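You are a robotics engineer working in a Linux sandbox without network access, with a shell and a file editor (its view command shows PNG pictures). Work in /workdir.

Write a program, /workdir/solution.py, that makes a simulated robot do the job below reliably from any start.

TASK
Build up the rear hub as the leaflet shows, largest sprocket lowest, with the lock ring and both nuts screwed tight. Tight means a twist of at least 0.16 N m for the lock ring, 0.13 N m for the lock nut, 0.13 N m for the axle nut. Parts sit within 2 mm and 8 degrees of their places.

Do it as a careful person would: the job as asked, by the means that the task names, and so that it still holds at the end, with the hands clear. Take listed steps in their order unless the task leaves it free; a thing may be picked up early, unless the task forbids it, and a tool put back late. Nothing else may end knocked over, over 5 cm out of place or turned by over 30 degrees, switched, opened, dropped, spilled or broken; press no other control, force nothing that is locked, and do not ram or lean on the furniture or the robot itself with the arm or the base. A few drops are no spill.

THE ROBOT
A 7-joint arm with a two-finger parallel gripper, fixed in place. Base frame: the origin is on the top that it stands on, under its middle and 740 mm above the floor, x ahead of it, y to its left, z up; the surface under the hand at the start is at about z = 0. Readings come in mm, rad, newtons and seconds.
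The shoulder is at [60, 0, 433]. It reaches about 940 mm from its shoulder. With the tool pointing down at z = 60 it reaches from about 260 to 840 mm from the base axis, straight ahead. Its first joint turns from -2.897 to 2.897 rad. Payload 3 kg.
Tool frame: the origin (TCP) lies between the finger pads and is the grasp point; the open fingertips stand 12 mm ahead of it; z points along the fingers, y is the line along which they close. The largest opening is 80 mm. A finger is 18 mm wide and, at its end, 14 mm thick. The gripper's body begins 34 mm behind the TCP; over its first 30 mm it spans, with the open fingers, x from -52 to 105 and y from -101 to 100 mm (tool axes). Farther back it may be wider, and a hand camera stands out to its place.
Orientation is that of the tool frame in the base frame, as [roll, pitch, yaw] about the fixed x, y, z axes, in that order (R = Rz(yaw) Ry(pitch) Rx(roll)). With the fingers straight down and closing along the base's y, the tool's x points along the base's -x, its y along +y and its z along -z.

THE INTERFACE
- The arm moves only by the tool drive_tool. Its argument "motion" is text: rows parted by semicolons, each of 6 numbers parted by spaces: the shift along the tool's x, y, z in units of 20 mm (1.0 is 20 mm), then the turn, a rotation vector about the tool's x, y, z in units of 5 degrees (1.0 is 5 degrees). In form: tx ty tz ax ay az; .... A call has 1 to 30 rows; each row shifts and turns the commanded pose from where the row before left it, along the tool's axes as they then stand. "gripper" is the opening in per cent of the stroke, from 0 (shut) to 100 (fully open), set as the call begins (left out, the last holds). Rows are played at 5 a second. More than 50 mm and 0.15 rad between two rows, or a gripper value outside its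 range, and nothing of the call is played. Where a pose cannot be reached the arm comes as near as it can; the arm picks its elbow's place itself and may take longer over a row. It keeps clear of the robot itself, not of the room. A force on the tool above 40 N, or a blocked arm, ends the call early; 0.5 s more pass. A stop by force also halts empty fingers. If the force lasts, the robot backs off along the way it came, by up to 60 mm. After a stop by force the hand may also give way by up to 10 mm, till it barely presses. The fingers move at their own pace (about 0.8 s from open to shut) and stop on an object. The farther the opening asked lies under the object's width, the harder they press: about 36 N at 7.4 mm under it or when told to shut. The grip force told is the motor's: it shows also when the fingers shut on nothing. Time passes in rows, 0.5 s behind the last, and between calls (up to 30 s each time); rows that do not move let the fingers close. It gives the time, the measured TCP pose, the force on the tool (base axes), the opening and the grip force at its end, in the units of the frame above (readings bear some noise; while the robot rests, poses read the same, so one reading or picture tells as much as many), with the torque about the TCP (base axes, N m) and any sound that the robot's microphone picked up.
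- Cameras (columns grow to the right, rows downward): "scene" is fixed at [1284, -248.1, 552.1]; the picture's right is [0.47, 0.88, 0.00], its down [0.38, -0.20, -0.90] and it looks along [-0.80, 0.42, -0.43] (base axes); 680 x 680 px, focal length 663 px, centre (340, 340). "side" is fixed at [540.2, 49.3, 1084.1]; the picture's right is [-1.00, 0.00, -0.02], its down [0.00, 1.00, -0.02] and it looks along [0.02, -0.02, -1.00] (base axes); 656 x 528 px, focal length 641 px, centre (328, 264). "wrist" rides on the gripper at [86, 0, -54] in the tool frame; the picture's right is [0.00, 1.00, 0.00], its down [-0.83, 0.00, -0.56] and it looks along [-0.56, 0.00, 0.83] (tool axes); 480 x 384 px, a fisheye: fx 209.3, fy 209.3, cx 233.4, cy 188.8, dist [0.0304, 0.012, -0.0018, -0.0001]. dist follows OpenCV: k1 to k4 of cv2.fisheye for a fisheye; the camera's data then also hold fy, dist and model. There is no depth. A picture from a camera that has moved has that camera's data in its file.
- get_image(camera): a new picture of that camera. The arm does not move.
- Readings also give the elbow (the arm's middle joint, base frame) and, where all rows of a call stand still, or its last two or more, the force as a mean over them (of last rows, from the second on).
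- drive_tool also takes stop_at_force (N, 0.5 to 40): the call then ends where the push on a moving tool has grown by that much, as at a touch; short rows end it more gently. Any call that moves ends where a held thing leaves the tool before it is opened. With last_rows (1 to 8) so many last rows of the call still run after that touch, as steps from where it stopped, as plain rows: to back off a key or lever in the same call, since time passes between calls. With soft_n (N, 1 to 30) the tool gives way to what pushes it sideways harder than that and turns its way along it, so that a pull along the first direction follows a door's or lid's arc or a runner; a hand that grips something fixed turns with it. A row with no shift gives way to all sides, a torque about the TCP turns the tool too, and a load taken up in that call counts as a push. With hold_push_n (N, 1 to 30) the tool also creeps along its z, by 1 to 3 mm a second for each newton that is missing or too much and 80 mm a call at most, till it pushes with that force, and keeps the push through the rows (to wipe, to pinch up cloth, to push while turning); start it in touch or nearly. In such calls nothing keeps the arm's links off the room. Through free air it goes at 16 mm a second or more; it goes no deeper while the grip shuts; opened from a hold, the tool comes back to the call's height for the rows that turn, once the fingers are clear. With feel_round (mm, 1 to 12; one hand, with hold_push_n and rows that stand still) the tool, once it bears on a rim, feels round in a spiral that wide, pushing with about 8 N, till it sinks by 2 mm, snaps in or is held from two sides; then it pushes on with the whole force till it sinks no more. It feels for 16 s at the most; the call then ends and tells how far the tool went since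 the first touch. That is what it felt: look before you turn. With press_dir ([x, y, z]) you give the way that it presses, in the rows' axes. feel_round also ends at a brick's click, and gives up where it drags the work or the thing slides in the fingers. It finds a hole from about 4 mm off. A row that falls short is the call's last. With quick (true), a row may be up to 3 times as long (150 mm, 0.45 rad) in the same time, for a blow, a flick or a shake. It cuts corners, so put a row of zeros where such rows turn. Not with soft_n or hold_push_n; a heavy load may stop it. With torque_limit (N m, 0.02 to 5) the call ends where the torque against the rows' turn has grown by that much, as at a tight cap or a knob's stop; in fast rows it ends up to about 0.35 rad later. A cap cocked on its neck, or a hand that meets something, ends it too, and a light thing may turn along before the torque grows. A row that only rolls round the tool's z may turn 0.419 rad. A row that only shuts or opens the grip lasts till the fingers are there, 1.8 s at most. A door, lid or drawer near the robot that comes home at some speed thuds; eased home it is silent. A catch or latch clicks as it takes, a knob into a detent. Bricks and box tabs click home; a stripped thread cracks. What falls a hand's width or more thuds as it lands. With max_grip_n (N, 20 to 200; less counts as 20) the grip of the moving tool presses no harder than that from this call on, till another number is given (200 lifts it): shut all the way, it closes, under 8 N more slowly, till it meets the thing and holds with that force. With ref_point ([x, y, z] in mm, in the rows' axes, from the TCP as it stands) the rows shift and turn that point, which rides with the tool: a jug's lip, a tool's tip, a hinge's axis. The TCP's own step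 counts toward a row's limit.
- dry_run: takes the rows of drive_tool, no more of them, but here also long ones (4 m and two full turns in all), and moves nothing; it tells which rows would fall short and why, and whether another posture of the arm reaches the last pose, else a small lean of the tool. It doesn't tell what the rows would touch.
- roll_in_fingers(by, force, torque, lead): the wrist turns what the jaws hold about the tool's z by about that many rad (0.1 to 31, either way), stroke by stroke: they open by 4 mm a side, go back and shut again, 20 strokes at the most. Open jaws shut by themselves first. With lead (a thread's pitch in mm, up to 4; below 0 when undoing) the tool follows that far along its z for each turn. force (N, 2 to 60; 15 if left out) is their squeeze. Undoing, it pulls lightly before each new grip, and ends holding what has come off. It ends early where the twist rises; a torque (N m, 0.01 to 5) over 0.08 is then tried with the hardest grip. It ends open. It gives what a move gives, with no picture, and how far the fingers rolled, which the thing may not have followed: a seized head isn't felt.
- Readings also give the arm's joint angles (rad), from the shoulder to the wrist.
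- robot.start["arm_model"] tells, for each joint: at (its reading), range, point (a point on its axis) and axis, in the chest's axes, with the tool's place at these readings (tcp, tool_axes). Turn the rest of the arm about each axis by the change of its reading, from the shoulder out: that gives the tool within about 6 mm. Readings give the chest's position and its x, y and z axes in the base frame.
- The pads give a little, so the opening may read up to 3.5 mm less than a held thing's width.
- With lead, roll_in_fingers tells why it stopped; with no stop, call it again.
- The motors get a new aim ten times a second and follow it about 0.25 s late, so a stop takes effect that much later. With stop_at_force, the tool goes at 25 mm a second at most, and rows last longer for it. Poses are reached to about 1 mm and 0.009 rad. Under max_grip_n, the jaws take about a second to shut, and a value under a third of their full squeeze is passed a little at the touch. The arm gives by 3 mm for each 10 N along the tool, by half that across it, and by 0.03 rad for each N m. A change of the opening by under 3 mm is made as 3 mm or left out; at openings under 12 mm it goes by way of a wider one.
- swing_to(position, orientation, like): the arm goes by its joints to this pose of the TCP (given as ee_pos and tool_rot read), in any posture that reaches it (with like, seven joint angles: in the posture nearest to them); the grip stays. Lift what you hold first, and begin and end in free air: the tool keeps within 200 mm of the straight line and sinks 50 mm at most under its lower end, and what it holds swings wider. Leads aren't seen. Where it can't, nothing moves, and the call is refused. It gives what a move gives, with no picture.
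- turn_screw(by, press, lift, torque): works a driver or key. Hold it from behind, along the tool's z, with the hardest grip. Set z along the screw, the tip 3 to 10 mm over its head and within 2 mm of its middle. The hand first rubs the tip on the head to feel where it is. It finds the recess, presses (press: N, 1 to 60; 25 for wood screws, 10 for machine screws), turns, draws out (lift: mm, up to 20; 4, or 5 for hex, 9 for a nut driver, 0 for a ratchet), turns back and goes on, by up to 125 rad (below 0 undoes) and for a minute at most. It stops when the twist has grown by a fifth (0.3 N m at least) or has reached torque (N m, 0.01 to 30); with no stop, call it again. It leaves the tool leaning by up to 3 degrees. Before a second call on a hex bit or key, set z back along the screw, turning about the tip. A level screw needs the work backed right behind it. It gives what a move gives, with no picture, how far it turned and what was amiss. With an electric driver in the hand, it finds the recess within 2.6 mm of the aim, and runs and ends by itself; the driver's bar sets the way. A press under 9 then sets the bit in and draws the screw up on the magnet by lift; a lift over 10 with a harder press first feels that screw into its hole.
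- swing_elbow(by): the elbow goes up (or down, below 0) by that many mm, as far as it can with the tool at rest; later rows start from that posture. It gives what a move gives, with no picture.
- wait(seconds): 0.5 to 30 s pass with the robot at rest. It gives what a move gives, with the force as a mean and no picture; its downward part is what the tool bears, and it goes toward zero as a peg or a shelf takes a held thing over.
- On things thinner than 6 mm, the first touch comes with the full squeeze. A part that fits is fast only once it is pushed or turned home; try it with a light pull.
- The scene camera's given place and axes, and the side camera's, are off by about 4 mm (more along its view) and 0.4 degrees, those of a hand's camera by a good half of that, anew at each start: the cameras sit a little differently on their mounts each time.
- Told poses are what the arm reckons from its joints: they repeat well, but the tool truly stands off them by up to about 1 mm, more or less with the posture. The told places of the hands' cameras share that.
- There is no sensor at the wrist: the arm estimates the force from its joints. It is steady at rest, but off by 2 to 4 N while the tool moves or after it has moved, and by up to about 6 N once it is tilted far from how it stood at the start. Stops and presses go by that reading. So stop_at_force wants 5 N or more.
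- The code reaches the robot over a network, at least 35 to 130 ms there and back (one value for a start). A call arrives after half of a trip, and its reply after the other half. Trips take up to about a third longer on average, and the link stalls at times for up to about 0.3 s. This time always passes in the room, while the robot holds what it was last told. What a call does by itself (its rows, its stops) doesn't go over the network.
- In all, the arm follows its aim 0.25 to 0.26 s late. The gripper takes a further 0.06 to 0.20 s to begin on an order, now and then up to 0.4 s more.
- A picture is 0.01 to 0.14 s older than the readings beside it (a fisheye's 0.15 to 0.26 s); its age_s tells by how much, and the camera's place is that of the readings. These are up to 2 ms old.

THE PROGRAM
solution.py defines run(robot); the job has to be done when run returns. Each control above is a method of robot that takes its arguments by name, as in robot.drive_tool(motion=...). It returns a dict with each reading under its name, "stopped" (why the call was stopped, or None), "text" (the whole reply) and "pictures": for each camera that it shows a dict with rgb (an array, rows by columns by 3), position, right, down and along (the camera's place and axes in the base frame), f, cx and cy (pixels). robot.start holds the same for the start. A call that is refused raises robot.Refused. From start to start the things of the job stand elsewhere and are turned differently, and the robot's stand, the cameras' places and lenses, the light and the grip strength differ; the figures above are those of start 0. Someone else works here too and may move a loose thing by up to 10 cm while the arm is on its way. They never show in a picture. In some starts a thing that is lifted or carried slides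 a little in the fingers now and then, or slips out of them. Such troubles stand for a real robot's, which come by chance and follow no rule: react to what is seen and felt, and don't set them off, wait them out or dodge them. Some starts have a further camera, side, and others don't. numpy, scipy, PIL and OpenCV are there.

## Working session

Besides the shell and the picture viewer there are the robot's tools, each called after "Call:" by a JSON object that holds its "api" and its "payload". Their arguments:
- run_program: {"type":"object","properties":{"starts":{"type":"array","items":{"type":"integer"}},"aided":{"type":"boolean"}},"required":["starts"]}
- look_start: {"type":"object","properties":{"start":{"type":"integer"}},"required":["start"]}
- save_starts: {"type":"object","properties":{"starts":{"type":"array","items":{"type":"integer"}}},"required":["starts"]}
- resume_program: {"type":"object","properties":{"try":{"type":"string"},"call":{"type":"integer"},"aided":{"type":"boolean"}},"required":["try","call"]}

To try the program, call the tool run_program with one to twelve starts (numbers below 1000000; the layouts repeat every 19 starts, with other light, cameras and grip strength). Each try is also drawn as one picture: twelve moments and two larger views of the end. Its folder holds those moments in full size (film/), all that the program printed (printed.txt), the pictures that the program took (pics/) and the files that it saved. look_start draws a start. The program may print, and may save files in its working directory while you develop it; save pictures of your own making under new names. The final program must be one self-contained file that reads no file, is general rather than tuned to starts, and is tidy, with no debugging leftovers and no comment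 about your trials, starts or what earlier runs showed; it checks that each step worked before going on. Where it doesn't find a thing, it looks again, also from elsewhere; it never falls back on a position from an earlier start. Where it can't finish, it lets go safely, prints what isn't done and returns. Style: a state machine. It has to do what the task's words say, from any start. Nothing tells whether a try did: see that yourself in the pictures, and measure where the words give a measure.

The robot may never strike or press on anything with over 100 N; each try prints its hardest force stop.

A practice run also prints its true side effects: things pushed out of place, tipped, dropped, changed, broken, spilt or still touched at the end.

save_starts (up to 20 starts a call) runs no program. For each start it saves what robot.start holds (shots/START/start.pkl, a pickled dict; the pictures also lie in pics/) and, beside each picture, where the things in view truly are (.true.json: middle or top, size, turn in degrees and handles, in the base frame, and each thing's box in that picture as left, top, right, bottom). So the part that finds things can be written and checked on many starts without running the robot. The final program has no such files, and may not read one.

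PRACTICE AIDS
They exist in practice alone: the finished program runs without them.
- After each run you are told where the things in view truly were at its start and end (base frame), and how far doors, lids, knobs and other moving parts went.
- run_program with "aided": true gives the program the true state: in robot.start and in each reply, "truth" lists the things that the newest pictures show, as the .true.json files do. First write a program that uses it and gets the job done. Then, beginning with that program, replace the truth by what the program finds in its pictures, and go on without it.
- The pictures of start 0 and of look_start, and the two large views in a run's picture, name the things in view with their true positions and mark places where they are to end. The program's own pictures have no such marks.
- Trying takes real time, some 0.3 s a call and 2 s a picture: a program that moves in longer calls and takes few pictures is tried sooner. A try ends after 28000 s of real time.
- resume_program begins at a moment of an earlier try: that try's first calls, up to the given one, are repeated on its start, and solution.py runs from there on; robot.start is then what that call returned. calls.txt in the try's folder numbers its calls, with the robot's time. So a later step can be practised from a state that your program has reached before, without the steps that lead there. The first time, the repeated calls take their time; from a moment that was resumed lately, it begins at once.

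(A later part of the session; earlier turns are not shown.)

Call:
{"api": "run_program", "payload": {"starts": [112,113,114,115,116,117,118,122,124,126,127,129], "aided": true}}

```text
start 112: the program ran to its end; ended at 2023 s after 872 calls; force stops 0; side effects: none; picture: runs/030_start112/film.png
truly, at the start (base frame, mm): spoke guard middle [30.0, 345.0, 71.0], turned 90.0 degrees; twenty-eight tooth sprocket middle [80.0, 315.0, 67.0], turned 90.0 degrees; sprocket spacer middle [47.0, 630.0, 27.0], turned 90.0 degrees; twenty-four tooth sprocket middle [127.0, 380.0, 59.0], turned 90.0 degrees; sprocket spacer middle [47.0, 705.0, 27.0], turned 90.0 degrees; twenty-one tooth sprocket middle [167.0, 295.0, 53.0], turned 90.0 degrees; sprocket spacer middle [47.0, 780.0, 27.0], turned 90.0 degrees; eighteen tooth sprocket middle [203.0, 390.0, 47.0], turned 90.0 degrees; sprocket spacer middle [122.0, 630.0, 27.0], turned 90.0 degrees; sixteen tooth sprocket middle [235.0, 295.0, 43.0], turned 90.0 degrees; sprocket spacer middle [122.0, 705.0, 27.0], turned 90.0 degrees; fourteen tooth sprocket middle [270.0, 390.0, 39.0], turned 90.0 degrees; sprocket spacer middle [122.0, 780.0, 27.0], turned 90.0 degrees; twelve tooth sprocket middle [285.0, 305.0, 35.0], turned 90.0 degrees; dust seal middle [200.0, 705.0, 13.0], turned 90.0 degrees; axle sleeve middle [269.0, 556.0, 15.0], turned -170.0 degrees
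truly, at the end (base frame, mm): spoke guard middle [126.0, 519.0, 128.0], turned 132.0 degrees; twenty-eight tooth sprocket middle [126.0, 519.0, 130.0], turned 131.0 degrees; sprocket spacer middle [126.0, 519.0, 132.0], turned 90.0 degrees; twenty-four tooth sprocket middle [126.0, 519.0, 135.0], turned 131.0 degrees; sprocket spacer middle [126.0, 519.0, 137.0], turned 91.0 degrees; twenty-one tooth sprocket middle [126.0, 519.0, 140.0], turned 171.0 degrees; sprocket spacer middle [126.0, 519.0, 142.0], turned 91.0 degrees; eighteen tooth sprocket middle [126.0, 519.0, 145.0], turned 51.0 degrees; sprocket spacer middle [126.0, 519.0, 147.0], turned 91.0 degrees; sixteen tooth sprocket middle [126.0, 519.0, 150.0], turned 90.0 degrees; sprocket spacer middle [126.0, 519.0, 152.0], turned 88.0 degrees; fourteen tooth sprocket middle [126.0, 519.0, 154.0], turned 51.0 degrees; sprocket spacer middle [126.0, 519.0, 157.0], turned 91.0 degrees; twelve tooth sprocket middle [126.0, 519.0, 159.0], turned 131.0 degrees; dust seal middle [126.0, 519.0, 173.0], turned 1.0 degrees; axle sleeve middle [126.0, 519.0, 182.0], turned 93.0 degrees
The hub is built up.
stack 20 real 4092

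start 113: the program ran to its end; ended at 1209 s after 621 calls; force stops 0; side effects: none; picture: runs/030_start113/film.png
truly, at the start (base frame, mm): spoke guard middle [345.0, 170.0, 71.0], turned 0.0 degrees; twenty-eight tooth sprocket middle [315.0, 120.0, 67.0], turned 0.0 degrees; sprocket spacer middle [630.0, 153.0, 27.0], turned 0.0 degrees; twenty-four tooth sprocket middle [380.0, 73.0, 59.0], turned 0.0 degrees; sprocket spacer middle [705.0, 153.0, 27.0], turned 0.0 degrees; twenty-one tooth sprocket middle [295.0, 33.0, 53.0], turned 0.0 degrees; sprocket spacer middle [780.0, 153.0, 27.0], turned 0.0 degrees; eighteen tooth sprocket middle [390.0, -3.0, 47.0], turned 0.0 degrees; sprocket spacer middle [630.0, 78.0, 27.0], turned 0.0 degrees; sixteen tooth sprocket middle [295.0, -35.0, 43.0], turned 0.0 degrees; sprocket spacer middle [705.0, 78.0, 27.0], turned 0.0 degrees; fourteen tooth sprocket middle [390.0, -70.0, 39.0], turned 0.0 degrees; sprocket spacer middle [780.0, 78.0, 27.0], turned 0.0 degrees; twelve tooth sprocket middle [305.0, -85.0, 35.0], turned 0.0 degrees; dust seal middle [524.0, -91.0, 13.0], turned -106.0 degrees; axle sleeve middle [809.0, 114.0, 15.0], turned -22.0 degrees
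truly, at the end (base frame, mm): spoke guard middle [520.0, 75.0, 128.0], turned 40.0 degrees; twenty-eight tooth sprocket middle [520.0, 75.0, 130.0], turned 80.0 degrees; sprocket spacer middle [520.0, 75.0, 132.0], turned 0.0 degrees; twenty-four tooth sprocket middle [520.0, 75.0, 135.0], turned 79.0 degrees; sprocket spacer middle [520.0, 75.0, 137.0], turned -1.0 degrees; twenty-one tooth sprocket middle [520.0, 75.0, 140.0], turned 80.0 degrees; sprocket spacer middle [520.0, 75.0, 142.0], turned 8.0 degrees; eighteen tooth sprocket middle [520.0, 75.0, 145.0], turned 0.0 degrees; sprocket spacer middle [520.0, 75.0, 147.0], turned -1.0 degrees; sixteen tooth sprocket middle [520.0, 75.0, 150.0], turned 0.0 degrees; sprocket spacer middle [520.0, 75.0, 152.0], turned 7.0 degrees; fourteen tooth sprocket middle [520.0, 75.0, 154.0], turned 40.0 degrees; sprocket spacer middle [520.0, 75.0, 157.0], turned 0.0 degrees; twelve tooth sprocket middle [526.0, 80.0, 160.0], turned 41.0 degrees; dust seal middle [524.0, -91.0, 13.0], turned -106.0 degrees; axle sleeve middle [809.0, 114.0, 15.0], turned -22.0 degrees
Not fitted: 12 tooth sprocket, lock ring, dust seal, axle sleeve, lock nut, washer, axle nut (the 12 tooth sprocket is nowhere to be seen).
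stack 13 real 2085

start 114: the program ran to its end; ended at 1694 s after 731 calls; force stops 0; side effects: none; picture: runs/030_start114/film.png
truly, at the start (base frame, mm): spoke guard middle [345.0, 170.0, 71.0], turned 0.0 degrees; twenty-eight tooth sprocket middle [315.0, 120.0, 67.0], turned 0.0 degrees; sprocket spacer middle [630.0, 153.0, 27.0], turned 0.0 degrees; twenty-four tooth sprocket middle [380.0, 73.0, 59.0], turned 0.0 degrees; sprocket spacer middle [705.0, 153.0, 27.0], turned 0.0 degrees; twenty-one tooth sprocket middle [295.0, 33.0, 53.0], turned 0.0 degrees; sprocket spacer middle [780.0, 153.0, 27.0], turned 0.0 degrees; eighteen tooth sprocket middle [390.0, -3.0, 47.0], turned 0.0 degrees; sprocket spacer middle [630.0, 78.0, 27.0], turned 0.0 degrees; sixteen tooth sprocket middle [295.0, -35.0, 43.0], turned 0.0 degrees; sprocket spacer middle [705.0, 78.0, 27.0], turned 0.0 degrees; fourteen tooth sprocket middle [390.0, -70.0, 39.0], turned 0.0 degrees; sprocket spacer middle [780.0, 78.0, 27.0], turned 0.0 degrees; twelve tooth sprocket middle [305.0, -85.0, 35.0], turned 0.0 degrees; dust seal middle [678.0, -110.0, 11.0], turned -9.0 degrees; axle sleeve middle [723.0, -114.0, 10.0], turned 45.0 degrees
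truly, at the end (base frame, mm): spoke guard middle [520.0, 75.0, 128.0], turned 40.0 degrees; twenty-eight tooth sprocket middle [520.0, 75.0, 130.0], turned 80.0 degrees; sprocket spacer middle [520.0, 74.0, 132.0], turned 0.0 degrees; twenty-four tooth sprocket middle [520.0, 75.0, 135.0], turned 81.0 degrees; sprocket spacer middle [520.0, 75.0, 137.0], turned -2.0 degrees; twenty-one tooth sprocket middle [520.0, 75.0, 140.0], turned 81.0 degrees; sprocket spacer middle [520.0, 75.0, 142.0], turned 1.0 degrees; eighteen tooth sprocket middle [520.0, 75.0, 145.0], turned 40.0 degrees; sprocket spacer middle [520.0, 75.0, 147.0], turned 0.0 degrees; sixteen tooth sprocket middle [520.0, 74.0, 150.0], turned 160.0 degrees; sprocket spacer middle [520.0, 74.0, 152.0], turned 0.0 degrees; fourteen tooth sprocket middle [520.0, 75.0, 154.0], turned 40.0 degrees; sprocket spacer middle [520.0, 75.0, 157.0], turned -1.0 degrees; twelve tooth sprocket middle [520.0, 75.0, 159.0], turned 39.0 degrees; dust seal middle [520.0, 75.0, 173.0], turned 80.0 degrees; axle sleeve middle [519.0, 75.0, 182.0], turned 145.0 degrees
The hub is built up.
stack 20 real 3712

start 115: the program ran to its end; ended at 1552 s after 678 calls; force stops 0; side effects: none; picture: runs/030_start115/film.png
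truly, at the start (base frame, mm): spoke guard middle [345.0, 170.0, 71.0], turned 0.0 degrees; twenty-eight tooth sprocket middle [315.0, 120.0, 67.0], turned 0.0 degrees; sprocket spacer middle [630.0, 153.0, 27.0], turned 0.0 degrees; twenty-four tooth sprocket middle [380.0, 73.0, 59.0], turned 0.0 degrees; sprocket spacer middle [705.0, 153.0, 27.0], turned 0.0 degrees; twenty-one tooth sprocket middle [295.0, 33.0, 53.0], turned 0.0 degrees; sprocket spacer middle [780.0, 153.0, 27.0], turned 0.0 degrees; eighteen tooth sprocket middle [390.0, -3.0, 47.0], turned 0.0 degrees; sprocket spacer middle [630.0, 78.0, 27.0], turned 0.0 degrees; sixteen tooth sprocket middle [295.0, -35.0, 43.0], turned 0.0 degrees; sprocket spacer middle [705.0, 78.0, 27.0], turned 0.0 degrees; fourteen tooth sprocket middle [390.0, -70.0, 39.0], turned 0.0 degrees; sprocket spacer middle [780.0, 78.0, 27.0], turned 0.0 degrees; twelve tooth sprocket middle [305.0, -85.0, 35.0], turned 0.0 degrees; dust seal middle [688.0, 15.0, 13.0], turned -174.0 degrees; axle sleeve middle [775.0, 0.0, 15.0], turned 0.0 degrees
truly, at the end (base frame, mm): spoke guard middle [520.0, 74.0, 128.0], turned 40.0 degrees; twenty-eight tooth sprocket middle [520.0, 74.0, 130.0], turned 80.0 degrees; sprocket spacer middle [520.0, 74.0, 132.0], turned 0.0 degrees; twenty-four tooth sprocket middle [520.0, 74.0, 135.0], turned 80.0 degrees; sprocket spacer middle [520.0, 74.0, 137.0], turned 0.0 degrees; twenty-one tooth sprocket middle [520.0, 74.0, 140.0], turned 80.0 degrees; sprocket spacer middle [520.0, 74.0, 142.0], turned 0.0 degrees; eighteen tooth sprocket middle [520.0, 74.0, 145.0], turned 40.0 degrees; sprocket spacer middle [520.0, 74.0, 147.0], turned 0.0 degrees; sixteen tooth sprocket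 middle [520.0, 74.0, 149.0], turned 40.0 degrees; sprocket spacer middle [520.0, 74.0, 152.0], turned 0.0 degrees; fourteen tooth sprocket middle [520.0, 74.0, 154.0], turned 40.0 degrees; sprocket spacer middle [520.0, 74.0, 157.0], turned 0.0 degrees; twelve tooth sprocket middle [520.0, 74.0, 159.0], turned 40.0 degrees; dust seal middle [520.0, 75.0, 173.0], turned 97.0 degrees; axle sleeve middle [520.0, 74.0, 182.0], turned -87.0 degrees
The hub is built up.
stack 20 real 3798

start 116: the program ran to its end; ended at 1658 s after 725 calls; force stops 0; side effects: none; picture: runs/030_start116/film.png
truly, at the start (base frame, mm): spoke guard middle [345.0, 170.0, 71.0], turned 0.0 degrees; twenty-eight tooth sprocket middle [315.0, 120.0, 67.0], turned 0.0 degrees; sprocket spacer middle [630.0, 153.0, 27.0], turned 0.0 degrees; twenty-four tooth sprocket middle [380.0, 73.0, 59.0], turned 0.0 degrees; sprocket spacer middle [705.0, 153.0, 27.0], turned 0.0 degrees; twenty-one tooth sprocket middle [295.0, 33.0, 53.0], turned 0.0 degrees; sprocket spacer middle [780.0, 153.0, 27.0], turned 0.0 degrees; eighteen tooth sprocket middle [390.0, -3.0, 47.0], turned 0.0 degrees; sprocket spacer middle [630.0, 78.0, 27.0], turned 0.0 degrees; sixteen tooth sprocket middle [295.0, -35.0, 43.0], turned 0.0 degrees; sprocket spacer middle [705.0, 78.0, 27.0], turned 0.0 degrees; fourteen tooth sprocket middle [390.0, -70.0, 39.0], turned 0.0 degrees; sprocket spacer middle [780.0, 78.0, 27.0], turned 0.0 degrees; twelve tooth sprocket middle [305.0, -85.0, 35.0], turned 0.0 degrees; dust seal middle [750.0, -115.0, 9.0], turned 169.0 degrees; axle sleeve middle [748.0, 95.0, 15.0], turned -16.0 degrees
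truly, at the end (base frame, mm): spoke guard middle [520.0, 75.0, 128.0], turned 60.0 degrees; twenty-eight tooth sprocket middle [520.0, 75.0, 130.0], turned 79.0 degrees; sprocket spacer middle [520.0, 75.0, 132.0], turned 0.0 degrees; twenty-four tooth sprocket middle [520.0, 75.0, 135.0], turned 80.0 degrees; sprocket spacer middle [520.0, 74.0, 137.0], turned 0.0 degrees; twenty-one tooth sprocket middle [520.0, 74.0, 140.0], turned 80.0 degrees; sprocket spacer middle [519.0, 75.0, 142.0], turned -1.0 degrees; eighteen tooth sprocket middle [520.0, 75.0, 145.0], turned 39.0 degrees; sprocket spacer middle [520.0, 75.0, 147.0], turned -1.0 degrees; sixteen tooth sprocket middle [520.0, 75.0, 149.0], turned -1.0 degrees; sprocket spacer middle [519.0, 74.0, 152.0], turned -1.0 degrees; fourteen tooth sprocket middle [520.0, 75.0, 154.0], turned 39.0 degrees; sprocket spacer middle [519.0, 74.0, 157.0], turned -1.0 degrees; twelve tooth sprocket middle [520.0, 75.0, 159.0], turned 39.0 degrees; dust seal middle [520.0, 75.0, 173.0], turned -105.0 degrees; axle sleeve middle [519.0, 75.0, 182.0], turned 75.0 degrees
The hub is built up.
stack 20 real 3679

start 117: the program ran to its end; ended at 1615 s after 703 calls; force stops 0; side effects: none; picture: runs/030_start117/film.png
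truly, at the start (base frame, mm): spoke guard middle [345.0, 170.0, 71.0], turned 0.0 degrees; twenty-eight tooth sprocket middle [315.0, 120.0, 67.0], turned 0.0 degrees; sprocket spacer middle [630.0, 153.0, 27.0], turned 0.0 degrees; twenty-four tooth sprocket middle [380.0, 73.0, 59.0], turned 0.0 degrees; sprocket spacer middle [705.0, 153.0, 27.0], turned 0.0 degrees; twenty-one tooth sprocket middle [295.0, 33.0, 53.0], turned 0.0 degrees; sprocket spacer middle [780.0, 153.0, 27.0], turned 0.0 degrees; eighteen tooth sprocket middle [390.0, -3.0, 47.0], turned 0.0 degrees; sprocket spacer middle [630.0, 78.0, 27.0], turned 0.0 degrees; sixteen tooth sprocket middle [295.0, -35.0, 43.0], turned 0.0 degrees; sprocket spacer middle [705.0, 78.0, 27.0], turned 0.0 degrees; fourteen tooth sprocket middle [390.0, -70.0, 39.0], turned 0.0 degrees; sprocket spacer middle [780.0, 78.0, 27.0], turned 0.0 degrees; twelve tooth sprocket middle [305.0, -85.0, 35.0], turned 0.0 degrees; dust seal middle [674.0, -119.0, 4.0], turned -174.0 degrees; axle sleeve middle [527.0, -88.0, 15.0], turned -154.0 degrees
truly, at the end (base frame, mm): spoke guard middle [520.0, 75.0, 128.0], turned 40.0 degrees; twenty-eight tooth sprocket middle [520.0, 75.0, 130.0], turned 40.0 degrees; sprocket spacer middle [520.0, 74.0, 132.0], turned 0.0 degrees; twenty-four tooth sprocket middle [520.0, 75.0, 135.0], turned 41.0 degrees; sprocket spacer middle [520.0, 74.0, 137.0], turned 0.0 degrees; twenty-one tooth sprocket middle [520.0, 75.0, 140.0], turned 80.0 degrees; sprocket spacer middle [520.0, 75.0, 142.0], turned -3.0 degrees; eighteen tooth sprocket middle [520.0, 75.0, 145.0], turned 40.0 degrees; sprocket spacer middle [520.0, 75.0, 147.0], turned 0.0 degrees; sixteen tooth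 sprocket middle [520.0, 75.0, 149.0], turned 160.0 degrees; sprocket spacer middle [520.0, 75.0, 152.0], turned 0.0 degrees; fourteen tooth sprocket middle [520.0, 75.0, 154.0], turned 39.0 degrees; sprocket spacer middle [520.0, 75.0, 157.0], turned 0.0 degrees; twelve tooth sprocket middle [520.0, 75.0, 159.0], turned 40.0 degrees; dust seal middle [520.0, 75.0, 173.0], turned -82.0 degrees; axle sleeve middle [519.0, 75.0, 182.0], turned 118.0 degrees
The hub is built up.
stack 20 real 3685

start 118: the program ran to its end; ended at 1800 s after 793 calls; force stops 0; side effects: none; picture: runs/030_start118/film.png
truly, at the start (base frame, mm): spoke guard middle [379.0, -619.0, 71.0], turned 135.0 degrees; twenty-eight tooth sprocket middle [435.0, -604.0, 67.0], turned 135.0 degrees; sprocket spacer middle [189.0, -405.0, 27.0], turned 135.0 degrees; twenty-four tooth sprocket middle [422.0, -525.0, 59.0], turned 135.0 degrees; sprocket spacer middle [136.0, -352.0, 27.0], turned 135.0 degrees; twenty-one tooth sprocket middle [511.0, -557.0, 53.0], turned 135.0 degrees; sprocket spacer middle [83.0, -299.0, 27.0], turned 135.0 degrees; eighteen tooth sprocket middle [469.0, -464.0, 47.0], turned 135.0 degrees; sprocket spacer middle [242.0, -352.0, 27.0], turned 135.0 degrees; sixteen tooth sprocket middle [559.0, -509.0, 43.0], turned 135.0 degrees; sprocket spacer middle [189.0, -299.0, 27.0], turned 135.0 degrees; fourteen tooth sprocket middle [516.0, -417.0, 39.0], turned 135.0 degrees; sprocket spacer middle [136.0, -246.0, 27.0], turned 135.0 degrees; twelve tooth sprocket middle [587.0, -466.0, 35.0], turned 135.0 degrees; dust seal middle [432.0, -279.0, 12.0], turned -26.0 degrees; axle sleeve middle [39.0, -293.0, 15.0], turned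 -175.0 degrees
truly, at the end (base frame, mm): spoke guard middle [321.0, -427.0, 128.0], turned -64.0 degrees; twenty-eight tooth sprocket middle [321.0, -427.0, 130.0], turned -64.0 degrees; sprocket spacer middle [321.0, -427.0, 132.0], turned 135.0 degrees; twenty-four tooth sprocket middle [321.0, -428.0, 135.0], turned -66.0 degrees; sprocket spacer middle [321.0, -428.0, 137.0], turned 134.0 degrees; twenty-one tooth sprocket middle [322.0, -428.0, 140.0], turned -65.0 degrees; sprocket spacer middle [321.0, -427.0, 142.0], turned 133.0 degrees; eighteen tooth sprocket middle [321.0, -428.0, 145.0], turned 174.0 degrees; sprocket spacer middle [322.0, -427.0, 147.0], turned 135.0 degrees; sixteen tooth sprocket middle [322.0, -427.0, 150.0], turned -105.0 degrees; sprocket spacer middle [322.0, -428.0, 152.0], turned 134.0 degrees; fourteen tooth sprocket middle [322.0, -428.0, 154.0], turned 174.0 degrees; sprocket spacer middle [321.0, -427.0, 157.0], turned 134.0 degrees; twelve tooth sprocket middle [321.0, -427.0, 159.0], turned 174.0 degrees; dust seal middle [322.0, -428.0, 173.0], turned 130.0 degrees; axle sleeve middle [321.0, -427.0, 182.0], turned -99.0 degrees
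The hub is built up.
stack 20 real 3807

start 122: the program ran to its end; ended at 2454 s after 1081 calls; force stops 0; side effects: hub lockring on the floor; picture: runs/030_start122/film.png
truly, at the start (base frame, mm): spoke guard middle [414.0, -583.0, 71.0], turned 135.0 degrees; twenty-eight tooth sprocket middle [470.0, -569.0, 67.0], turned 135.0 degrees; sprocket spacer middle [224.0, -370.0, 27.0], turned 135.0 degrees; twenty-four tooth sprocket middle [458.0, -490.0, 59.0], turned 135.0 degrees; sprocket spacer middle [171.0, -317.0, 27.0], turned 135.0 degrees; twenty-one tooth sprocket middle [546.0, -522.0, 53.0], turned 135.0 degrees; sprocket spacer middle [118.0, -264.0, 27.0], turned 135.0 degrees; eighteen tooth sprocket middle [504.0, -429.0, 47.0], turned 135.0 degrees; sprocket spacer middle [277.0, -317.0, 27.0], turned 135.0 degrees; sixteen tooth sprocket middle [594.0, -474.0, 43.0], turned 135.0 degrees; sprocket spacer middle [224.0, -264.0, 27.0], turned 135.0 degrees; fourteen tooth sprocket middle [552.0, -382.0, 39.0], turned 135.0 degrees; sprocket spacer middle [171.0, -211.0, 27.0], turned 135.0 degrees; twelve tooth sprocket middle [622.0, -431.0, 35.0], turned 135.0 degrees; dust seal middle [406.0, -181.0, 11.0], turned -130.0 degrees; axle sleeve middle [451.0, -223.0, 9.0], turned 134.0 degrees
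truly, at the end (base frame, mm): spoke guard middle [360.0, -394.0, 128.0], turned -5.0 degrees; twenty-eight tooth sprocket middle [360.0, -394.0, 130.0], turned -65.0 degrees; sprocket spacer middle [360.0, -395.0, 132.0], turned 135.0 degrees; twenty-four tooth sprocket middle [360.0, -395.0, 135.0], turned -65.0 degrees; sprocket spacer middle [360.0, -395.0, 137.0], turned 135.0 degrees; twenty-one tooth sprocket middle [360.0, -395.0, 140.0], turned 135.0 degrees; sprocket spacer middle [360.0, -395.0, 142.0], turned 135.0 degrees; eighteen tooth sprocket middle [360.0, -395.0, 145.0], turned 175.0 degrees; sprocket spacer middle [360.0, -395.0, 147.0], turned 135.0 degrees; sixteen tooth sprocket middle [360.0, -395.0, 149.0], turned 135.0 degrees; sprocket spacer middle [360.0, -395.0, 152.0], turned 135.0 degrees; fourteen tooth sprocket middle [360.0, -394.0, 154.0], turned 174.0 degrees; sprocket spacer middle [360.0, -394.0, 157.0], turned 134.0 degrees; twelve tooth sprocket middle [360.0, -394.0, 159.0], turned 174.0 degrees; dust seal middle [409.0, -182.0, 11.0], turned -123.0 degrees; axle sleeve middle [451.0, -223.0, 9.0], turned 134.0 degrees
Not fitted: lock ring, dust seal, axle sleeve, lock nut, washer, axle nut (the lock ring is nowhere to be seen).
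stack 14 real 4936

start 124: the program ran to its end; ended at 1562 s after 691 calls; force stops 0; side effects: none; picture: runs/030_start124/film.png
truly, at the start (base frame, mm): spoke guard middle [654.0, 343.0, 71.0], turned -135.0 degrees; twenty-eight tooth sprocket middle [640.0, 399.0, 67.0], turned -135.0 degrees; sprocket spacer middle [441.0, 153.0, 27.0], turned -135.0 degrees; twenty-four tooth sprocket middle [561.0, 387.0, 59.0], turned -135.0 degrees; sprocket spacer middle [388.0, 100.0, 27.0], turned -135.0 degrees; twenty-one tooth sprocket middle [593.0, 475.0, 53.0], turned -135.0 degrees; sprocket spacer middle [334.0, 47.0, 27.0], turned -135.0 degrees; eighteen tooth sprocket middle [500.0, 433.0, 47.0], turned -135.0 degrees; sprocket spacer middle [388.0, 206.0, 27.0], turned -135.0 degrees; sixteen tooth sprocket middle [545.0, 523.0, 43.0], turned -135.0 degrees; sprocket spacer middle [334.0, 153.0, 27.0], turned -135.0 degrees; fourteen tooth sprocket middle [453.0, 481.0, 39.0], turned -135.0 degrees; sprocket spacer middle [281.0, 100.0, 27.0], turned -135.0 degrees; twelve tooth sprocket middle [502.0, 551.0, 35.0], turned -135.0 degrees; dust seal middle [302.0, 211.0, 13.0], turned -54.0 degrees; axle sleeve middle [267.0, 310.0, 15.0], turned -134.0 degrees
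truly, at the end (base frame, mm): spoke guard middle [464.0, 286.0, 128.0], turned 24.0 degrees; twenty-eight tooth sprocket middle [463.0, 286.0, 130.0], turned 23.0 degrees; sprocket spacer middle [463.0, 286.0, 132.0], turned -137.0 degrees; twenty-four tooth sprocket middle [463.0, 286.0, 135.0], turned 24.0 degrees; sprocket spacer middle [463.0, 286.0, 137.0], turned -137.0 degrees; twenty-one tooth sprocket middle [463.0, 286.0, 140.0], turned 24.0 degrees; sprocket spacer middle [463.0, 286.0, 142.0], turned -137.0 degrees; eighteen tooth sprocket middle [463.0, 286.0, 145.0], turned -96.0 degrees; sprocket spacer middle [463.0, 285.0, 147.0], turned -135.0 degrees; sixteen tooth sprocket middle [463.0, 286.0, 150.0], turned -96.0 degrees; sprocket spacer middle [463.0, 286.0, 152.0], turned -136.0 degrees; fourteen tooth sprocket middle [463.0, 286.0, 154.0], turned -95.0 degrees; sprocket spacer middle [463.0, 286.0, 157.0], turned -136.0 degrees; twelve tooth sprocket middle [463.0, 286.0, 159.0], turned -95.0 degrees; dust seal middle [463.0, 286.0, 173.0], turned -158.0 degrees; axle sleeve middle [463.0, 285.0, 182.0], turned 151.0 degrees
The hub is built up.
stack 20 real 3408

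start 126: the program ran to its end; ended at 1814 s after 793 calls; force stops 0; side effects: none; picture: runs/030_start126/film.png
truly, at the start (base frame, mm): spoke guard middle [705.0, -120.0, 71.0], turned -180.0 degrees; twenty-eight tooth sprocket middle [735.0, -70.0, 67.0], turned -180.0 degrees; sprocket spacer middle [420.0, -103.0, 27.0], turned -180.0 degrees; twenty-four tooth sprocket middle [670.0, -23.0, 59.0], turned -180.0 degrees; sprocket spacer middle [345.0, -103.0, 27.0], turned -180.0 degrees; twenty-one tooth sprocket middle [755.0, 17.0, 53.0], turned -180.0 degrees; sprocket spacer middle [270.0, -103.0, 27.0], turned -180.0 degrees; eighteen tooth sprocket middle [660.0, 53.0, 47.0], turned -180.0 degrees; sprocket spacer middle [420.0, -28.0, 27.0], turned -180.0 degrees; sixteen tooth sprocket middle [755.0, 85.0, 43.0], turned 180.0 degrees; sprocket spacer middle [345.0, -28.0, 27.0], turned -180.0 degrees; fourteen tooth sprocket middle [660.0, 120.0, 39.0], turned -180.0 degrees; sprocket spacer middle [270.0, -28.0, 27.0], turned -180.0 degrees; twelve tooth sprocket middle [745.0, 135.0, 35.0], turned -180.0 degrees; dust seal middle [441.0, 70.0, 13.0], turned 169.0 degrees; axle sleeve middle [191.0, 113.0, 6.0], turned 63.0 degrees
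truly, at the end (base frame, mm): spoke guard middle [530.0, -25.0, 128.0], turned 0.0 degrees; twenty-eight tooth sprocket middle [530.0, -25.0, 130.0], turned -21.0 degrees; sprocket spacer middle [530.0, -25.0, 132.0], turned -180.0 degrees; twenty-four tooth sprocket middle [530.0, -25.0, 135.0], turned -20.0 degrees; sprocket spacer middle [530.0, -25.0, 137.0], turned -180.0 degrees; twenty-one tooth sprocket middle [530.0, -25.0, 140.0], turned -140.0 degrees; sprocket spacer middle [530.0, -25.0, 142.0], turned 180.0 degrees; eighteen tooth sprocket middle [530.0, -25.0, 145.0], turned -100.0 degrees; sprocket spacer middle [530.0, -25.0, 147.0], turned -180.0 degrees; sixteen tooth sprocket middle [530.0, -25.0, 149.0], turned -140.0 degrees; sprocket spacer middle [530.0, -26.0, 152.0], turned 178.0 degrees; fourteen tooth sprocket middle [530.0, -25.0, 154.0], turned -140.0 degrees; sprocket spacer middle [530.0, -25.0, 157.0], turned 180.0 degrees; twelve tooth sprocket middle [530.0, -25.0, 159.0], turned -140.0 degrees; dust seal middle [530.0, -25.0, 173.0], turned -101.0 degrees; axle sleeve middle [530.0, -25.0, 182.0], turned -29.0 degrees
The hub is built up.
stack 20 real 3762

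start 127: the program ran to its end; ended at 1744 s after 766 calls; force stops 0; side effects: none; picture: runs/030_start127/film.png
truly, at the start (base frame, mm): spoke guard middle [343.0, -654.0, 71.0], turned 135.0 degrees; twenty-eight tooth sprocket middle [400.0, -640.0, 67.0], turned 135.0 degrees; sprocket spacer middle [154.0, -440.0, 27.0], turned 135.0 degrees; twenty-four tooth sprocket middle [387.0, -561.0, 59.0], turned 135.0 degrees; sprocket spacer middle [101.0, -387.0, 27.0], turned 135.0 degrees; twenty-one tooth sprocket middle [475.0, -592.0, 53.0], turned 135.0 degrees; sprocket spacer middle [48.0, -334.0, 27.0], turned 135.0 degrees; eighteen tooth sprocket middle [434.0, -500.0, 47.0], turned 135.0 degrees; sprocket spacer middle [207.0, -387.0, 27.0], turned 135.0 degrees; sixteen tooth sprocket middle [523.0, -544.0, 43.0], turned 135.0 degrees; sprocket spacer middle [154.0, -334.0, 27.0], turned 135.0 degrees; fourteen tooth sprocket middle [481.0, -452.0, 39.0], turned 135.0 degrees; sprocket spacer middle [101.0, -281.0, 27.0], turned 135.0 degrees; twelve tooth sprocket middle [552.0, -502.0, 35.0], turned 135.0 degrees; dust seal middle [393.0, -321.0, 13.0], turned 82.0 degrees; axle sleeve middle [374.0, -275.0, 8.0], turned 133.0 degrees
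truly, at the end (base frame, mm): spoke guard middle [286.0, -463.0, 128.0], turned -64.0 degrees; twenty-eight tooth sprocket middle [286.0, -463.0, 130.0], turned -65.0 degrees; sprocket spacer middle [286.0, -463.0, 132.0], turned 135.0 degrees; twenty-four tooth sprocket middle [286.0, -463.0, 135.0], turned -65.0 degrees; sprocket spacer middle [286.0, -463.0, 137.0], turned 134.0 degrees; twenty-one tooth sprocket middle [286.0, -463.0, 140.0], turned -65.0 degrees; sprocket spacer middle [286.0, -463.0, 142.0], turned 133.0 degrees; eighteen tooth sprocket middle [286.0, -463.0, 145.0], turned 134.0 degrees; sprocket spacer middle [286.0, -463.0, 147.0], turned 134.0 degrees; sixteen tooth sprocket middle [286.0, -463.0, 149.0], turned 134.0 degrees; sprocket spacer middle [286.0, -463.0, 152.0], turned 134.0 degrees; fourteen tooth sprocket middle [286.0, -463.0, 154.0], turned 134.0 degrees; sprocket spacer middle [286.0, -463.0, 157.0], turned 134.0 degrees; twelve tooth sprocket middle [286.0, -463.0, 159.0], turned 134.0 degrees; dust seal middle [286.0, -463.0, 173.0], turned -177.0 degrees; axle sleeve middle [286.0, -463.0, 182.0], turned 28.0 degrees
The hub is built up.
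stack 20 real 3771

start 129: the program ran to its end; ended at 1590 s after 705 calls; force stops 0; side effects: none; picture: runs/030_start129/film.png
truly, at the start (base frame, mm): spoke guard middle [345.0, 170.0, 71.0], turned 0.0 degrees; twenty-eight tooth sprocket middle [315.0, 120.0, 67.0], turned 0.0 degrees; sprocket spacer middle [630.0, 153.0, 27.0], turned 0.0 degrees; twenty-four tooth sprocket middle [380.0, 73.0, 59.0], turned 0.0 degrees; sprocket spacer middle [705.0, 153.0, 27.0], turned 0.0 degrees; twenty-one tooth sprocket middle [295.0, 33.0, 53.0], turned 0.0 degrees; sprocket spacer middle [780.0, 153.0, 27.0], turned 0.0 degrees; eighteen tooth sprocket middle [390.0, -3.0, 47.0], turned 0.0 degrees; sprocket spacer middle [630.0, 78.0, 27.0], turned 0.0 degrees; sixteen tooth sprocket middle [295.0, -35.0, 43.0], turned 0.0 degrees; sprocket spacer middle [705.0, 78.0, 27.0], turned 0.0 degrees; fourteen tooth sprocket middle [390.0, -70.0, 39.0], turned 0.0 degrees; sprocket spacer middle [780.0, 78.0, 27.0], turned 0.0 degrees; twelve tooth sprocket middle [305.0, -85.0, 35.0], turned 0.0 degrees; dust seal middle [863.0, 189.0, 4.0], turned 3.0 degrees; axle sleeve middle [697.0, 48.0, 15.0], turned -121.0 degrees
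truly, at the end (base frame, mm): spoke guard middle [520.0, 74.0, 128.0], turned 41.0 degrees; twenty-eight tooth sprocket middle [520.0, 74.0, 130.0], turned 80.0 degrees; sprocket spacer middle [520.0, 74.0, 132.0], turned 0.0 degrees; twenty-four tooth sprocket middle [520.0, 74.0, 135.0], turned 79.0 degrees; sprocket spacer middle [520.0, 74.0, 137.0], turned 0.0 degrees; twenty-one tooth sprocket middle [520.0, 75.0, 140.0], turned 81.0 degrees; sprocket spacer middle [520.0, 75.0, 142.0], turned 1.0 degrees; eighteen tooth sprocket middle [520.0, 75.0, 145.0], turned 40.0 degrees; sprocket spacer middle [520.0, 75.0, 147.0], turned 0.0 degrees; sixteen tooth sprocket middle [520.0, 74.0, 150.0], turned 0.0 degrees; sprocket spacer middle [520.0, 74.0, 152.0], turned 0.0 degrees; fourteen tooth sprocket middle [520.0, 74.0, 154.0], turned 39.0 degrees; sprocket spacer middle [520.0, 74.0, 157.0], turned 0.0 degrees; twelve tooth sprocket middle [520.0, 75.0, 159.0], turned 39.0 degrees; dust seal middle [520.0, 74.0, 173.0], turned -87.0 degrees; axle sleeve middle [519.0, 75.0, 182.0], turned 149.0 degrees
The hub is built up.
stack 20 real 3364
```

```bash
cd /workdir; python dev/flow.py 030 | cut -c1-700; grep -h CLASH runs/030_*/log.txt | cut -d' ' -f3- | sed 's/c[0-9]* //' | awk '{$2=""; print}' | sort | uniq -c | head
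```

```text
# 030_start112
  21 tooth : pp tp [c206 does not go on] SLOT sd (0.55 z53 t90) pp tp
  lock ring: s scan s tu TS UP tu [c571 SLIP] s scan s tu TS UP tu on sc
# 030_start113
  18 tooth : tc [c232 SLIP] sd (0.37 z47 t90) tc tr
  12 tooth : tc tr [c431 SLIP] sd (0.22 z33 t78) sd (0.19 z7 t24) sd (0.18 z7 t13) sd (0.19 z26 t11) sd (0.16 z24 t10) sd (0.17 z32 t49) sd (0.26 z36 t85) sd (0.19 z22 t3) sd (0.18 z27 t41) sd [c533 is nowhere to be seen] sd [c542 is nowhere to be seen] pd [c562 the hub is not where it was] [c569 is not on the hub] sd [c576 is nowhere to be seen] sd [c583 is nowhere to be seen] sd [c590 is nowhere to be seen] [c598 is not on the hub] [c606 is not on the hub] sd [c613 is nowhere to be seen]
# 030_start114
# 030_start115
# 030_start116
  28 tooth : pp tp [c57 the arm was stopped: the arm] SLOT sd (0.45 z68 t88) pp tp
  spacer 1: ts [c112 the arm was stopped: the arm] TF  tr
# 030_start117
# 030_start118
  dust seal: tu TS [c518 the fingers have missed] s tu TS UP tu on
# 030_start122
  21 tooth : pp tp [c218 does not go on] SLOT sd (0.49 z54 t90) pp tp [c273 does not go on] SLOT sd (0.49 z54 t90) pp tp
  14 tooth : tc tr [c514 does not go on] tr
  12 tooth : tc tr [c603 does not go on] tr [c634 does not go on] SLOT sd (0.38 z35 t90) tc [c728 out of reach] sd (0.40 z36 t88) tc tr
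  lock ring: s scan s tu TS UP [c823 SLIP] s scan s scan s scan [c980 is nowhere to be seen] s scan [c991 is nowhere to be seen] s scan [c1003 is nowhere to be seen] s scan [c1012 is nowhere to be seen] s scan [c1024 is nowhere to be seen] s scan [c1033 is nowhere to be seen] s scan [c1045 is nowhere to be seen] s scan [c1054 is nowhere to be seen] s scan [c1066 is nowhere to be seen] s scan [c1075 is nowhere to be seen]
# 030_start124
# 030_start126
  18 tooth : tc [c250 SLIP] sd (0.34 z48 t90) sd (0.32 z47 t89) sd (0.35 z47 t90) sd (0.33 z47 t90) sd (0.52 z47 t89) tc tr
# 030_start127
  dust seal: tu [c534 is not in the hand] s scan s tu on
# 030_start129
  spacer 1: ts [c80 the arm was stopped: the arm] TF  tr
      3 CLASH  ['board']
      2 CLASH  ['hub']
      2 CLASH  ['stand']
      2 CLASH  ['table', 'stand']
```

```bash
cd /workdir; awk '/== fetch 12 tooth/{f=1} f' runs/030_start113/log.txt | grep -v "settle" | cut -c1-230 | head -70
```

```text
 636.6 c416 == fetch 12 tooth sprocket real 839 cpu 124 
 636.6 c416 == take_cog 12 tooth sprocket real 839 cpu 124 
 645.0 c420   pic 83 wrist TRUE-guess [ 0.87 -1.51 -0.12] z 35 yaw 0 (guess -0.3) tilt 90 db [ 0.18 -0.17 -0.1 ] 
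 645.0 c420 fit 12 tooth sprocket 0.47 x[ 0.48 -0.37  1.28  0.7  -0.13 -0.12] err[0.07 0.13 0.34 0.8  0.67 0.24] score 0.47 sup 158 of 1 []  #108
 648.6 c422 gripped 51.30 35.70 [-6.72  0.62  8.12] 
 649.8 c423 == thread_ring 12 tooth sprocket real 860 cpu 125 
 659.3 c430   pic 84 wrist TRUE-guess [0.03 0.54 0.28] z 223 yaw 40 (guess 39.9) tilt 2 db [ 0.26  0.11 -0.52] 
 659.3 c431     drive_tool stopped in row 3: the held thing left the tool; the commanded pose is now the measured one []  
 660.7 c431 TROUBLE the arm was stopped: stopped in row 3: the held thing left the tool; the commanded pose is now the measured one 
 660.7 c431 == recover 12 tooth sprocket real 875 cpu 126 
 665.3 c435   pic 85 wrist TRUE-guess [6.04 3.18 0.14] z 160 yaw 40 (guess -0.2) tilt 10 db [ 0.13 -0.25 -0.2 ] 
 665.3 c435 overview 0.25 [-0.15 -0.39  0.  ] 
 665.3 c435 == locate 12 tooth sprocket real 881 cpu 127 
 667.6 c437   pic 86 wrist TRUE-guess [6.04 3.18 0.14] z 160 yaw 40 (guess -0.2) tilt 10 db [-0.2 -0.1 -0.1] 
 667.6 c437 hub x[-0.26 -0.33  0.19 -0.16] err[0.12 0.29 0.36 0.44] score 0.39 sup 77  #109
 667.6 c437 hub x[-0.32 -0.21  0.27 -1.09] err[0.12 0.3  0.36 0.8 ] score 0.40 sup 80  #110
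 667.6 c437 seat x[-0.11 -0.02  0.4  -4.32 10.22 -0.66] err[0.2  0.31 0.62 1.88 1.91 0.73] score 0.15 sup 42 [0.13 0.15]  #111
 667.6 c437 fit 12 tooth sprocket 0.36 x[ 4.54 -1.4  -2.5   0.5   2.16  1.87] err[0.58 0.26 2.25 4.86 4.53 1.16] score 0.46 sup 31 of 119 [0.34 0.34 0.33 0.31]  #112
 667.6 c437 == search_disc 12 tooth sprocket real 934 cpu 138 
 680.5 c439   pic 87 wrist TRUE-guess [6.3  3.51 0.21] z 160 yaw 40 (guess -0.3) tilt 10 db [-0.13 -0.08 -0.19] 
 694.4 c447   pic 88 wrist TRUE-guess [6.3  3.51 0.21] z 160 yaw 40 (guess -0.3) tilt 10 db [-0.01 -0.31  0.12] 
 696.7 c449   pic 89 wrist TRUE-guess [6.3  3.51 0.21] z 160 yaw 40 (guess -0.3) tilt 10 db [ 0.06 -0.18  0.04] 
 696.7 c449 fit 12 tooth sprocket 0.20 x[ 1.42 -1.76 -2.28 -9.83 -6.36 -0.31] err[1.05 0.85 0.36 1.11 0.92 2.  ] score 0.20 sup 61 of 49 [0.2  0.19 0.18 0.17]  #113
 696.7 c449 fit 12 tooth sprocket 0.22 x[ 0.17  0.05 -0.18  0.31 -0.86  0.2 ] err[0.61 0.79 0.24 0.69 0.93 1.53] score 0.22 sup 65 of 7 [0.21 0.21 0.21 0.21]  #114
 696.7 c449 disc at 0.22 [-214.34 -157.58   32.76] tilt 77.70 
 696.7 c449 == search_disc 12 tooth sprocket real 1057 cpu 161 
 719.5 c451   pic 90 wrist TRUE-guess [6.3  3.51 0.21] z 160 yaw 40 (guess -0.3) tilt 10 db [ 0.11 -0.08 -0.05] 
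 719.5 c451 REFUSED swing_to it found no way there; nothing moved q [-0.64  0.47  0.93  2.77 -2.    0.96 -1.71] like [-0.83 -0.14  1.19  2.85 -1.63  0.46 -1.89] 
 731.5 c458   pic 91 wrist TRUE-guess [6.3  3.51 0.21] z 160 yaw 40 (guess -0.3) tilt 10 db [-0.21 -0.26 -0.29] 
 735.0 c460   pic 92 wrist TRUE-guess [6.3  3.51 0.21] z 160 yaw 40 (guess -0.3) tilt 10 db [-0.07 -0.27  0.11] 
 737.3 c462   pic 93 wrist TRUE-guess [6.3  3.51 0.21] z 160 yaw 40 (guess -0.3) tilt 10 db [-0.34 -0.07 -0.4 ] 
 737.3 c462 fit 12 tooth sprocket 0.19 x[1.43 2.87 1.52 5.68 2.84 0.24] err[0.34 0.49 0.95 1.86 2.9  1.38] score 0.19 sup 40 of 49 [0.19 0.18 0.17 0.17]  #115
 737.3 c462 fit 12 tooth sprocket 0.19 x[-0.05  0.1   0.07  0.84  0.67  0.97] err[0.28 0.44 0.62 1.39 1.75 1.19] score 0.19 sup 43 of 7 [0.17 0.17 0.16 0.14]  #116
 737.3 c462 disc at 0.19 [   6.86 -166.73    6.51] tilt 23.75 
 737.3 c462 == search_disc 12 tooth sprocket real 1220 cpu 191 
 768.9 c466   pic 94 wrist TRUE-guess [6.3  3.51 0.21] z 160 yaw 40 (guess -0.3) tilt 10 db [-0.14  0.24 -0.16] 
 773.5 c469   pic 95 wrist TRUE-guess [6.3  3.51 0.21] z 160 yaw 40 (guess -0.3) tilt 10 db [-0.29 -0.2  -0.17] 
 775.7 c471   pic 96 wrist TRUE-guess [6.3  3.51 0.21] z 160 yaw 40 (guess -0.3) tilt 10 db [-0.02  0.17 -0.02] 
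 775.7 c471 fit 12 tooth sprocket 0.19 x[ 0.77 -1.27  7.08  3.05 -1.08 -1.92] err[0.49 1.03 0.65 0.94 1.56 1.49] score 0.19 sup 56 of 49 [0.19 0.18 0.18 0.18]  #117
 775.7 c471 fit 12 tooth sprocket 0.18 x[ 0.15  0.23  0.37  0.64  0.18 -0.08] err[0.41 0.69 0.42 0.84 1.2  1.22] score 0.18 sup 58 of 7 [0.17 0.17 0.17 0.17]  #118
 775.7 c471 disc at 0.18 [ 110.8  -187.76    7.  ] tilt 12.86 
 775.7 c471 == search_disc 12 tooth sprocket real 1310 cpu 207 
 793.8 c475   pic 97 wrist TRUE-guess [6.3  3.51 0.21] z 160 yaw 40 (guess -0.3) tilt 10 db [ 0.    0.24 -0.04] 
 798.9 c479   pic 98 wrist TRUE-guess [6.3  3.51 0.21] z 160 yaw 40 (guess -0.3) tilt 10 db [-0.3  -0.15  0.11] 
 801.0 c481   pic 99 wrist TRUE-guess [6.3  3.51 0.21] z 160 yaw 40 (guess -0.3) tilt 10 db [-0.1   0.31 -0.46] 
 801.0 c481 fit 12 tooth sprocket 0.19 x[ 1.3  -3.1  -1.8   0.8  -2.92 -1.34] err[0.33 0.2  0.42 1.12 0.96 0.99] score 0.19 sup 109 of 49 [0.19 0.19 0.19 0.19]  #119
 801.0 c481 fit 12 tooth sprocket 0.19 x[ 0.19  0.03 -0.12 -0.01 -0.53 -0.37] err[0.28 0.2  0.39 1.02 0.87 0.89] score 0.19 sup 111 of 7 [0.19 0.19 0.19 0.18]  #120
 801.0 c481 disc at 0.19 [ 107.64 -166.94   25.96] tilt 10.99 
 801.0 c481 == search_disc 12 tooth sprocket real 1442 cpu 229 
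 823.9 c483   pic 100 wrist TRUE-guess [6.3  3.51 0.21] z 160 yaw 40 (guess -0.3) tilt 10 db [ 0.05 -0.31 -0.15] 
 828.0 c486   pic 101 wrist TRUE-guess [6.3  3.51 0.21] z 160 yaw 40 (guess -0.3) tilt 10 db [-0.11 -0.19 -0.09] 
 830.2 c488   pic 102 wrist TRUE-guess [6.3  3.51 0.21] z 160 yaw 40 (guess -0.3) tilt 10 db [-0.09 -0.18  0.  ] 
 830.2 c488 fit 12 tooth sprocket 0.16 x[-1.92 -1.41  2.01  3.66 -2.06 -0.08] err[0.15 0.14 0.21 0.77 1.13 0.61] score 0.16 sup 122 of 49 [0.15 0.15 0.15 0.15]  #121
 830.2 c488 fit 12 tooth sprocket 0.16 x[-0.08 -0.14  0.2   0.91 -0.79  0.22] err[0.14 0.13 0.19 0.8  0.9  0.58] score 0.16 sup 140 of 7 [0.15 0.15 0.15 0.15]  #122
 830.2 c488 disc at 0.16 [ 112.61 -162.46   23.92] tilt 9.92 
 830.2 c488 == search_disc 12 tooth sprocket real 1565 cpu 250 
 856.8 c494   pic 103 wrist TRUE-guess [6.3  3.51 0.21] z 160 yaw 40 (guess -0.3) tilt 10 db [-0.07 -0.16 -0.28] 
 864.4 c499   pic 104 wrist TRUE-guess [6.3  3.51 0.21] z 160 yaw 40 (guess -0.3) tilt 10 db [-0.15  0.18 -0.52] 
 866.6 c501   pic 105 wrist TRUE-guess [6.3  3.51 0.21] z 160 yaw 40 (guess -0.3) tilt 10 db [-0.03 -0.18  0.05] 
 866.6 c501 fit 12 tooth sprocket 0.17 x[ 1.08  3.23 -3.12  2.38  5.24  2.44] err[0.27 0.29 0.45 1.42 1.59 0.75] score 0.17 sup 55 of 49 [0.17 0.17 0.16 0.16]  #123
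 866.6 c501 fit 12 tooth sprocket 0.17 x[0.06 0.11 0.07 0.09 0.78 0.33] err[0.26 0.27 0.36 1.06 1.18 0.72] score 0.17 sup 60 of 7 [0.17 0.16 0.11 0.1 ]  #124
 866.6 c501 disc at 0.17 [-140.71  -88.17   31.99] tilt 48.85 
 866.6 c501 == search_disc 12 tooth sprocket real 1630 cpu 271 
 887.1 c503   pic 106 wrist TRUE-guess [6.3  3.51 0.21] z 160 yaw 40 (guess -0.3) tilt 10 db [-0.24 -0.05  0.07] 
 891.1 c506   pic 107 wrist TRUE-guess [6.3  3.51 0.21] z 160 yaw 40 (guess -0.3) tilt 10 db [-0.08 -0.17 -0.12] 
 898.0 c511   pic 108 wrist TRUE-guess [6.3  3.51 0.21] z 160 yaw 40 (guess -0.3) tilt 10 db [-0.1   0.09 -0.3 ] 
 898.0 c511 fit 12 tooth sprocket 0.27 x[-1.5   1.19 -0.19 -4.17  2.94 -2.65] err[0.32 0.29 0.1  0.31 0.35 0.78] score 0.27 sup 141 of 49 [0.27 0.27 0.26 0.26]  #125
 898.0 c511 fit 12 tooth sprocket 0.26 x[-0.79  0.44  0.01 -0.09 -0.04 -0.07] err[0.31 0.23 0.09 0.31 0.33 0.7 ] score 0.26 sup 147 of 7 [0.26 0.26 0.26 0.26]  #126
 898.0 c511 disc at 0.26 [-217.72 -159.78   35.66] tilt 84.82 
 898.0 c511 == search_disc 12 tooth sprocket real 1674 cpu 287 
```

```bash
cd /workdir; grep -B3 -A3 "CLASH" runs/030_*/log.txt | cut -c10-210 | grep -v settle | head -70; grep -B4 "TROUBLE the arm was stopped: the arm" runs/030_*/log.txt | cut -c10-330
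```

```text
start117/log.txt: 874.2 c500 CLASH -3.12 ['hub'] 
start117/log.txt- 874.2 c501     drive_tool stopped in row 3: the force on the tool changed by as much as was asked; the commanded pose now lies on the row's line, as far along as the tool got []  
start117/log.txt- 875.5 c501 pushed True [ -0.23  -0.06 167.98] entry 168.90 seat 164.20 [-1.0, 1.2, -0.7] 39.20 
start117/log.txt- 876.7 c502 == screw_down lock ring real 1686 cpu 262 

start126/log.txt-1198.2 c621   pic 128 wrist TRUE-guess [1.55 0.57 0.75] z 6 yaw 63 (guess 0.1) tilt 0 db [-0.31 -0.08  0.19] 
start126/log.txt-1199.7 c623   pic 129 wrist TRUE-guess [1.55 0.57 0.75] z 6 yaw 63 (guess 0.1) tilt 0 db [-0.06 -0.14  0.4 ] 
start126/log.txt-1199.7 c623 fit axle sleeve 0.67 x[  0.85   0.68  -0.51   5.95 -14.38  -0.  ] err[0.09 0.11 0.23 0.82 0.92 0.01] score 0.67 sup 158 of 1 []  #176
start126/log.txt:1201.6 c624 CLASH -14.81 ['stand'] 
start126/log.txt:1203.4 c625 CLASH -19.30 ['stand'] 
start126/log.txt:1205.2 c626 CLASH -23.79 ['table', 'stand'] 
start126/log.txt-1208.6 c628 gripped 15.80 24.10 [-3.64 -0.11 15.8 ] 
start126/log.txt:1208.6 c628 CLASH -21.81 ['table', 'stand'] 
start126/log.txt-1209.8 c629 == stand_up axle sleeve real 2309 cpu 345 
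start126/log.txt-1217.3 c634 set down False [-0.56  0.05 -0.53] 

start127/log.txt: 855.3 c502 CLASH -3.10 ['hub'] 
start127/log.txt- 855.3 c503     drive_tool stopped in row 4: the force on the tool changed by as much as was asked; the commanded pose now lies on the row's line, as far along as the tool got []  
start127/log.txt- 856.7 c503 pushed True [  0.17  -0.04 167.74] entry 168.90 seat 164.20 [0.8, 3.6, 0.6] 38.90 
start127/log.txt- 857.9 c504 == screw_down lock ring real 1629 cpu 249 

start127/log.txt-1187.2 c615   pic 134 wrist TRUE-guess [0.15 1.4  1.6 ] z 9 yaw 151 (guess -30.0) tilt 90 db [ 0.1  -0.08  0.2 ] 
start127/log.txt-1189.1 c617   pic 135 wrist TRUE-guess [0.15 1.4  1.6 ] z 9 yaw 151 (guess -30.0) tilt 90 db [-0.33  0.02  0.05] 
start127/log.txt-1189.1 c617 fit axle sleeve 0.46 x[-0.42  0.19 -1.49  4.59  2.83 -0.  ] err[0.15 0.11 0.15 1.05 0.88 0.01] score 0.46 sup 94 of 1 []  #207
start127/log.txt:1190.5 c618 CLASH -8.23 ['board'] 
start127/log.txt:1192.4 c619 CLASH -8.42 ['board'] 
start127/log.txt-1195.8 c621 gripped 15.50 42.90 [-3.74  0.04 10.41] 
start127/log.txt:1195.8 c621 CLASH -6.44 ['board'] 
start127/log.txt-1197.3 c622 == stand_up axle sleeve real 2333 cpu 345 
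start127/log.txt-1204.4 c625 set down False [-0.05  0.15 -0.96] 
start116/log.txt-  76.2 c54 settle [0.06 0.22 0.33] 0.18 
start116/log.txt-  77.6 c55 gripped 1.70 28.10 [ 0.01 -0.13 52.51] 
start116/log.txt-  79.2 c56 == thread_plate 28 tooth sprocket real 108 cpu 18 
start116/log.txt-  79.2 c57     swing_to the arm was blocked (upper arm on something outside); the commanded pose is now the measured one []  
start116/log.txt:  83.1 c57 TROUBLE the arm was stopped: the arm was blocked (upper arm on something outside); the commanded pose is now the measured one 

start116/log.txt- 200.7 c109 == next_part 28 tooth sprocket real 309 cpu 73 
start116/log.txt- 200.7 c109 == fetch spacer 1 real 309 cpu 73 
start116/log.txt- 200.7 c109 == take_spacer spacer 1 real 309 cpu 73 
start116/log.txt- 206.7 c112     swing_to the arm was blocked; the commanded pose is now the measured one []  
start116/log.txt: 210.2 c112 TROUBLE the arm was stopped: the arm was blocked; the commanded pose is now the measured one 

start129/log.txt- 111.8 c77 == next_part 28 tooth sprocket real 146 cpu 22 
start129/log.txt- 111.8 c77 == fetch spacer 1 real 146 cpu 22 
start129/log.txt- 111.8 c77 == take_spacer spacer 1 real 146 cpu 22 
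start129/log.txt- 116.9 c80     swing_to the arm was blocked; the commanded pose is now the measured one []  
start129/log.txt: 120.1 c80 TROUBLE the arm was stopped: the arm was blocked; the commanded pose is now the measured one 
```

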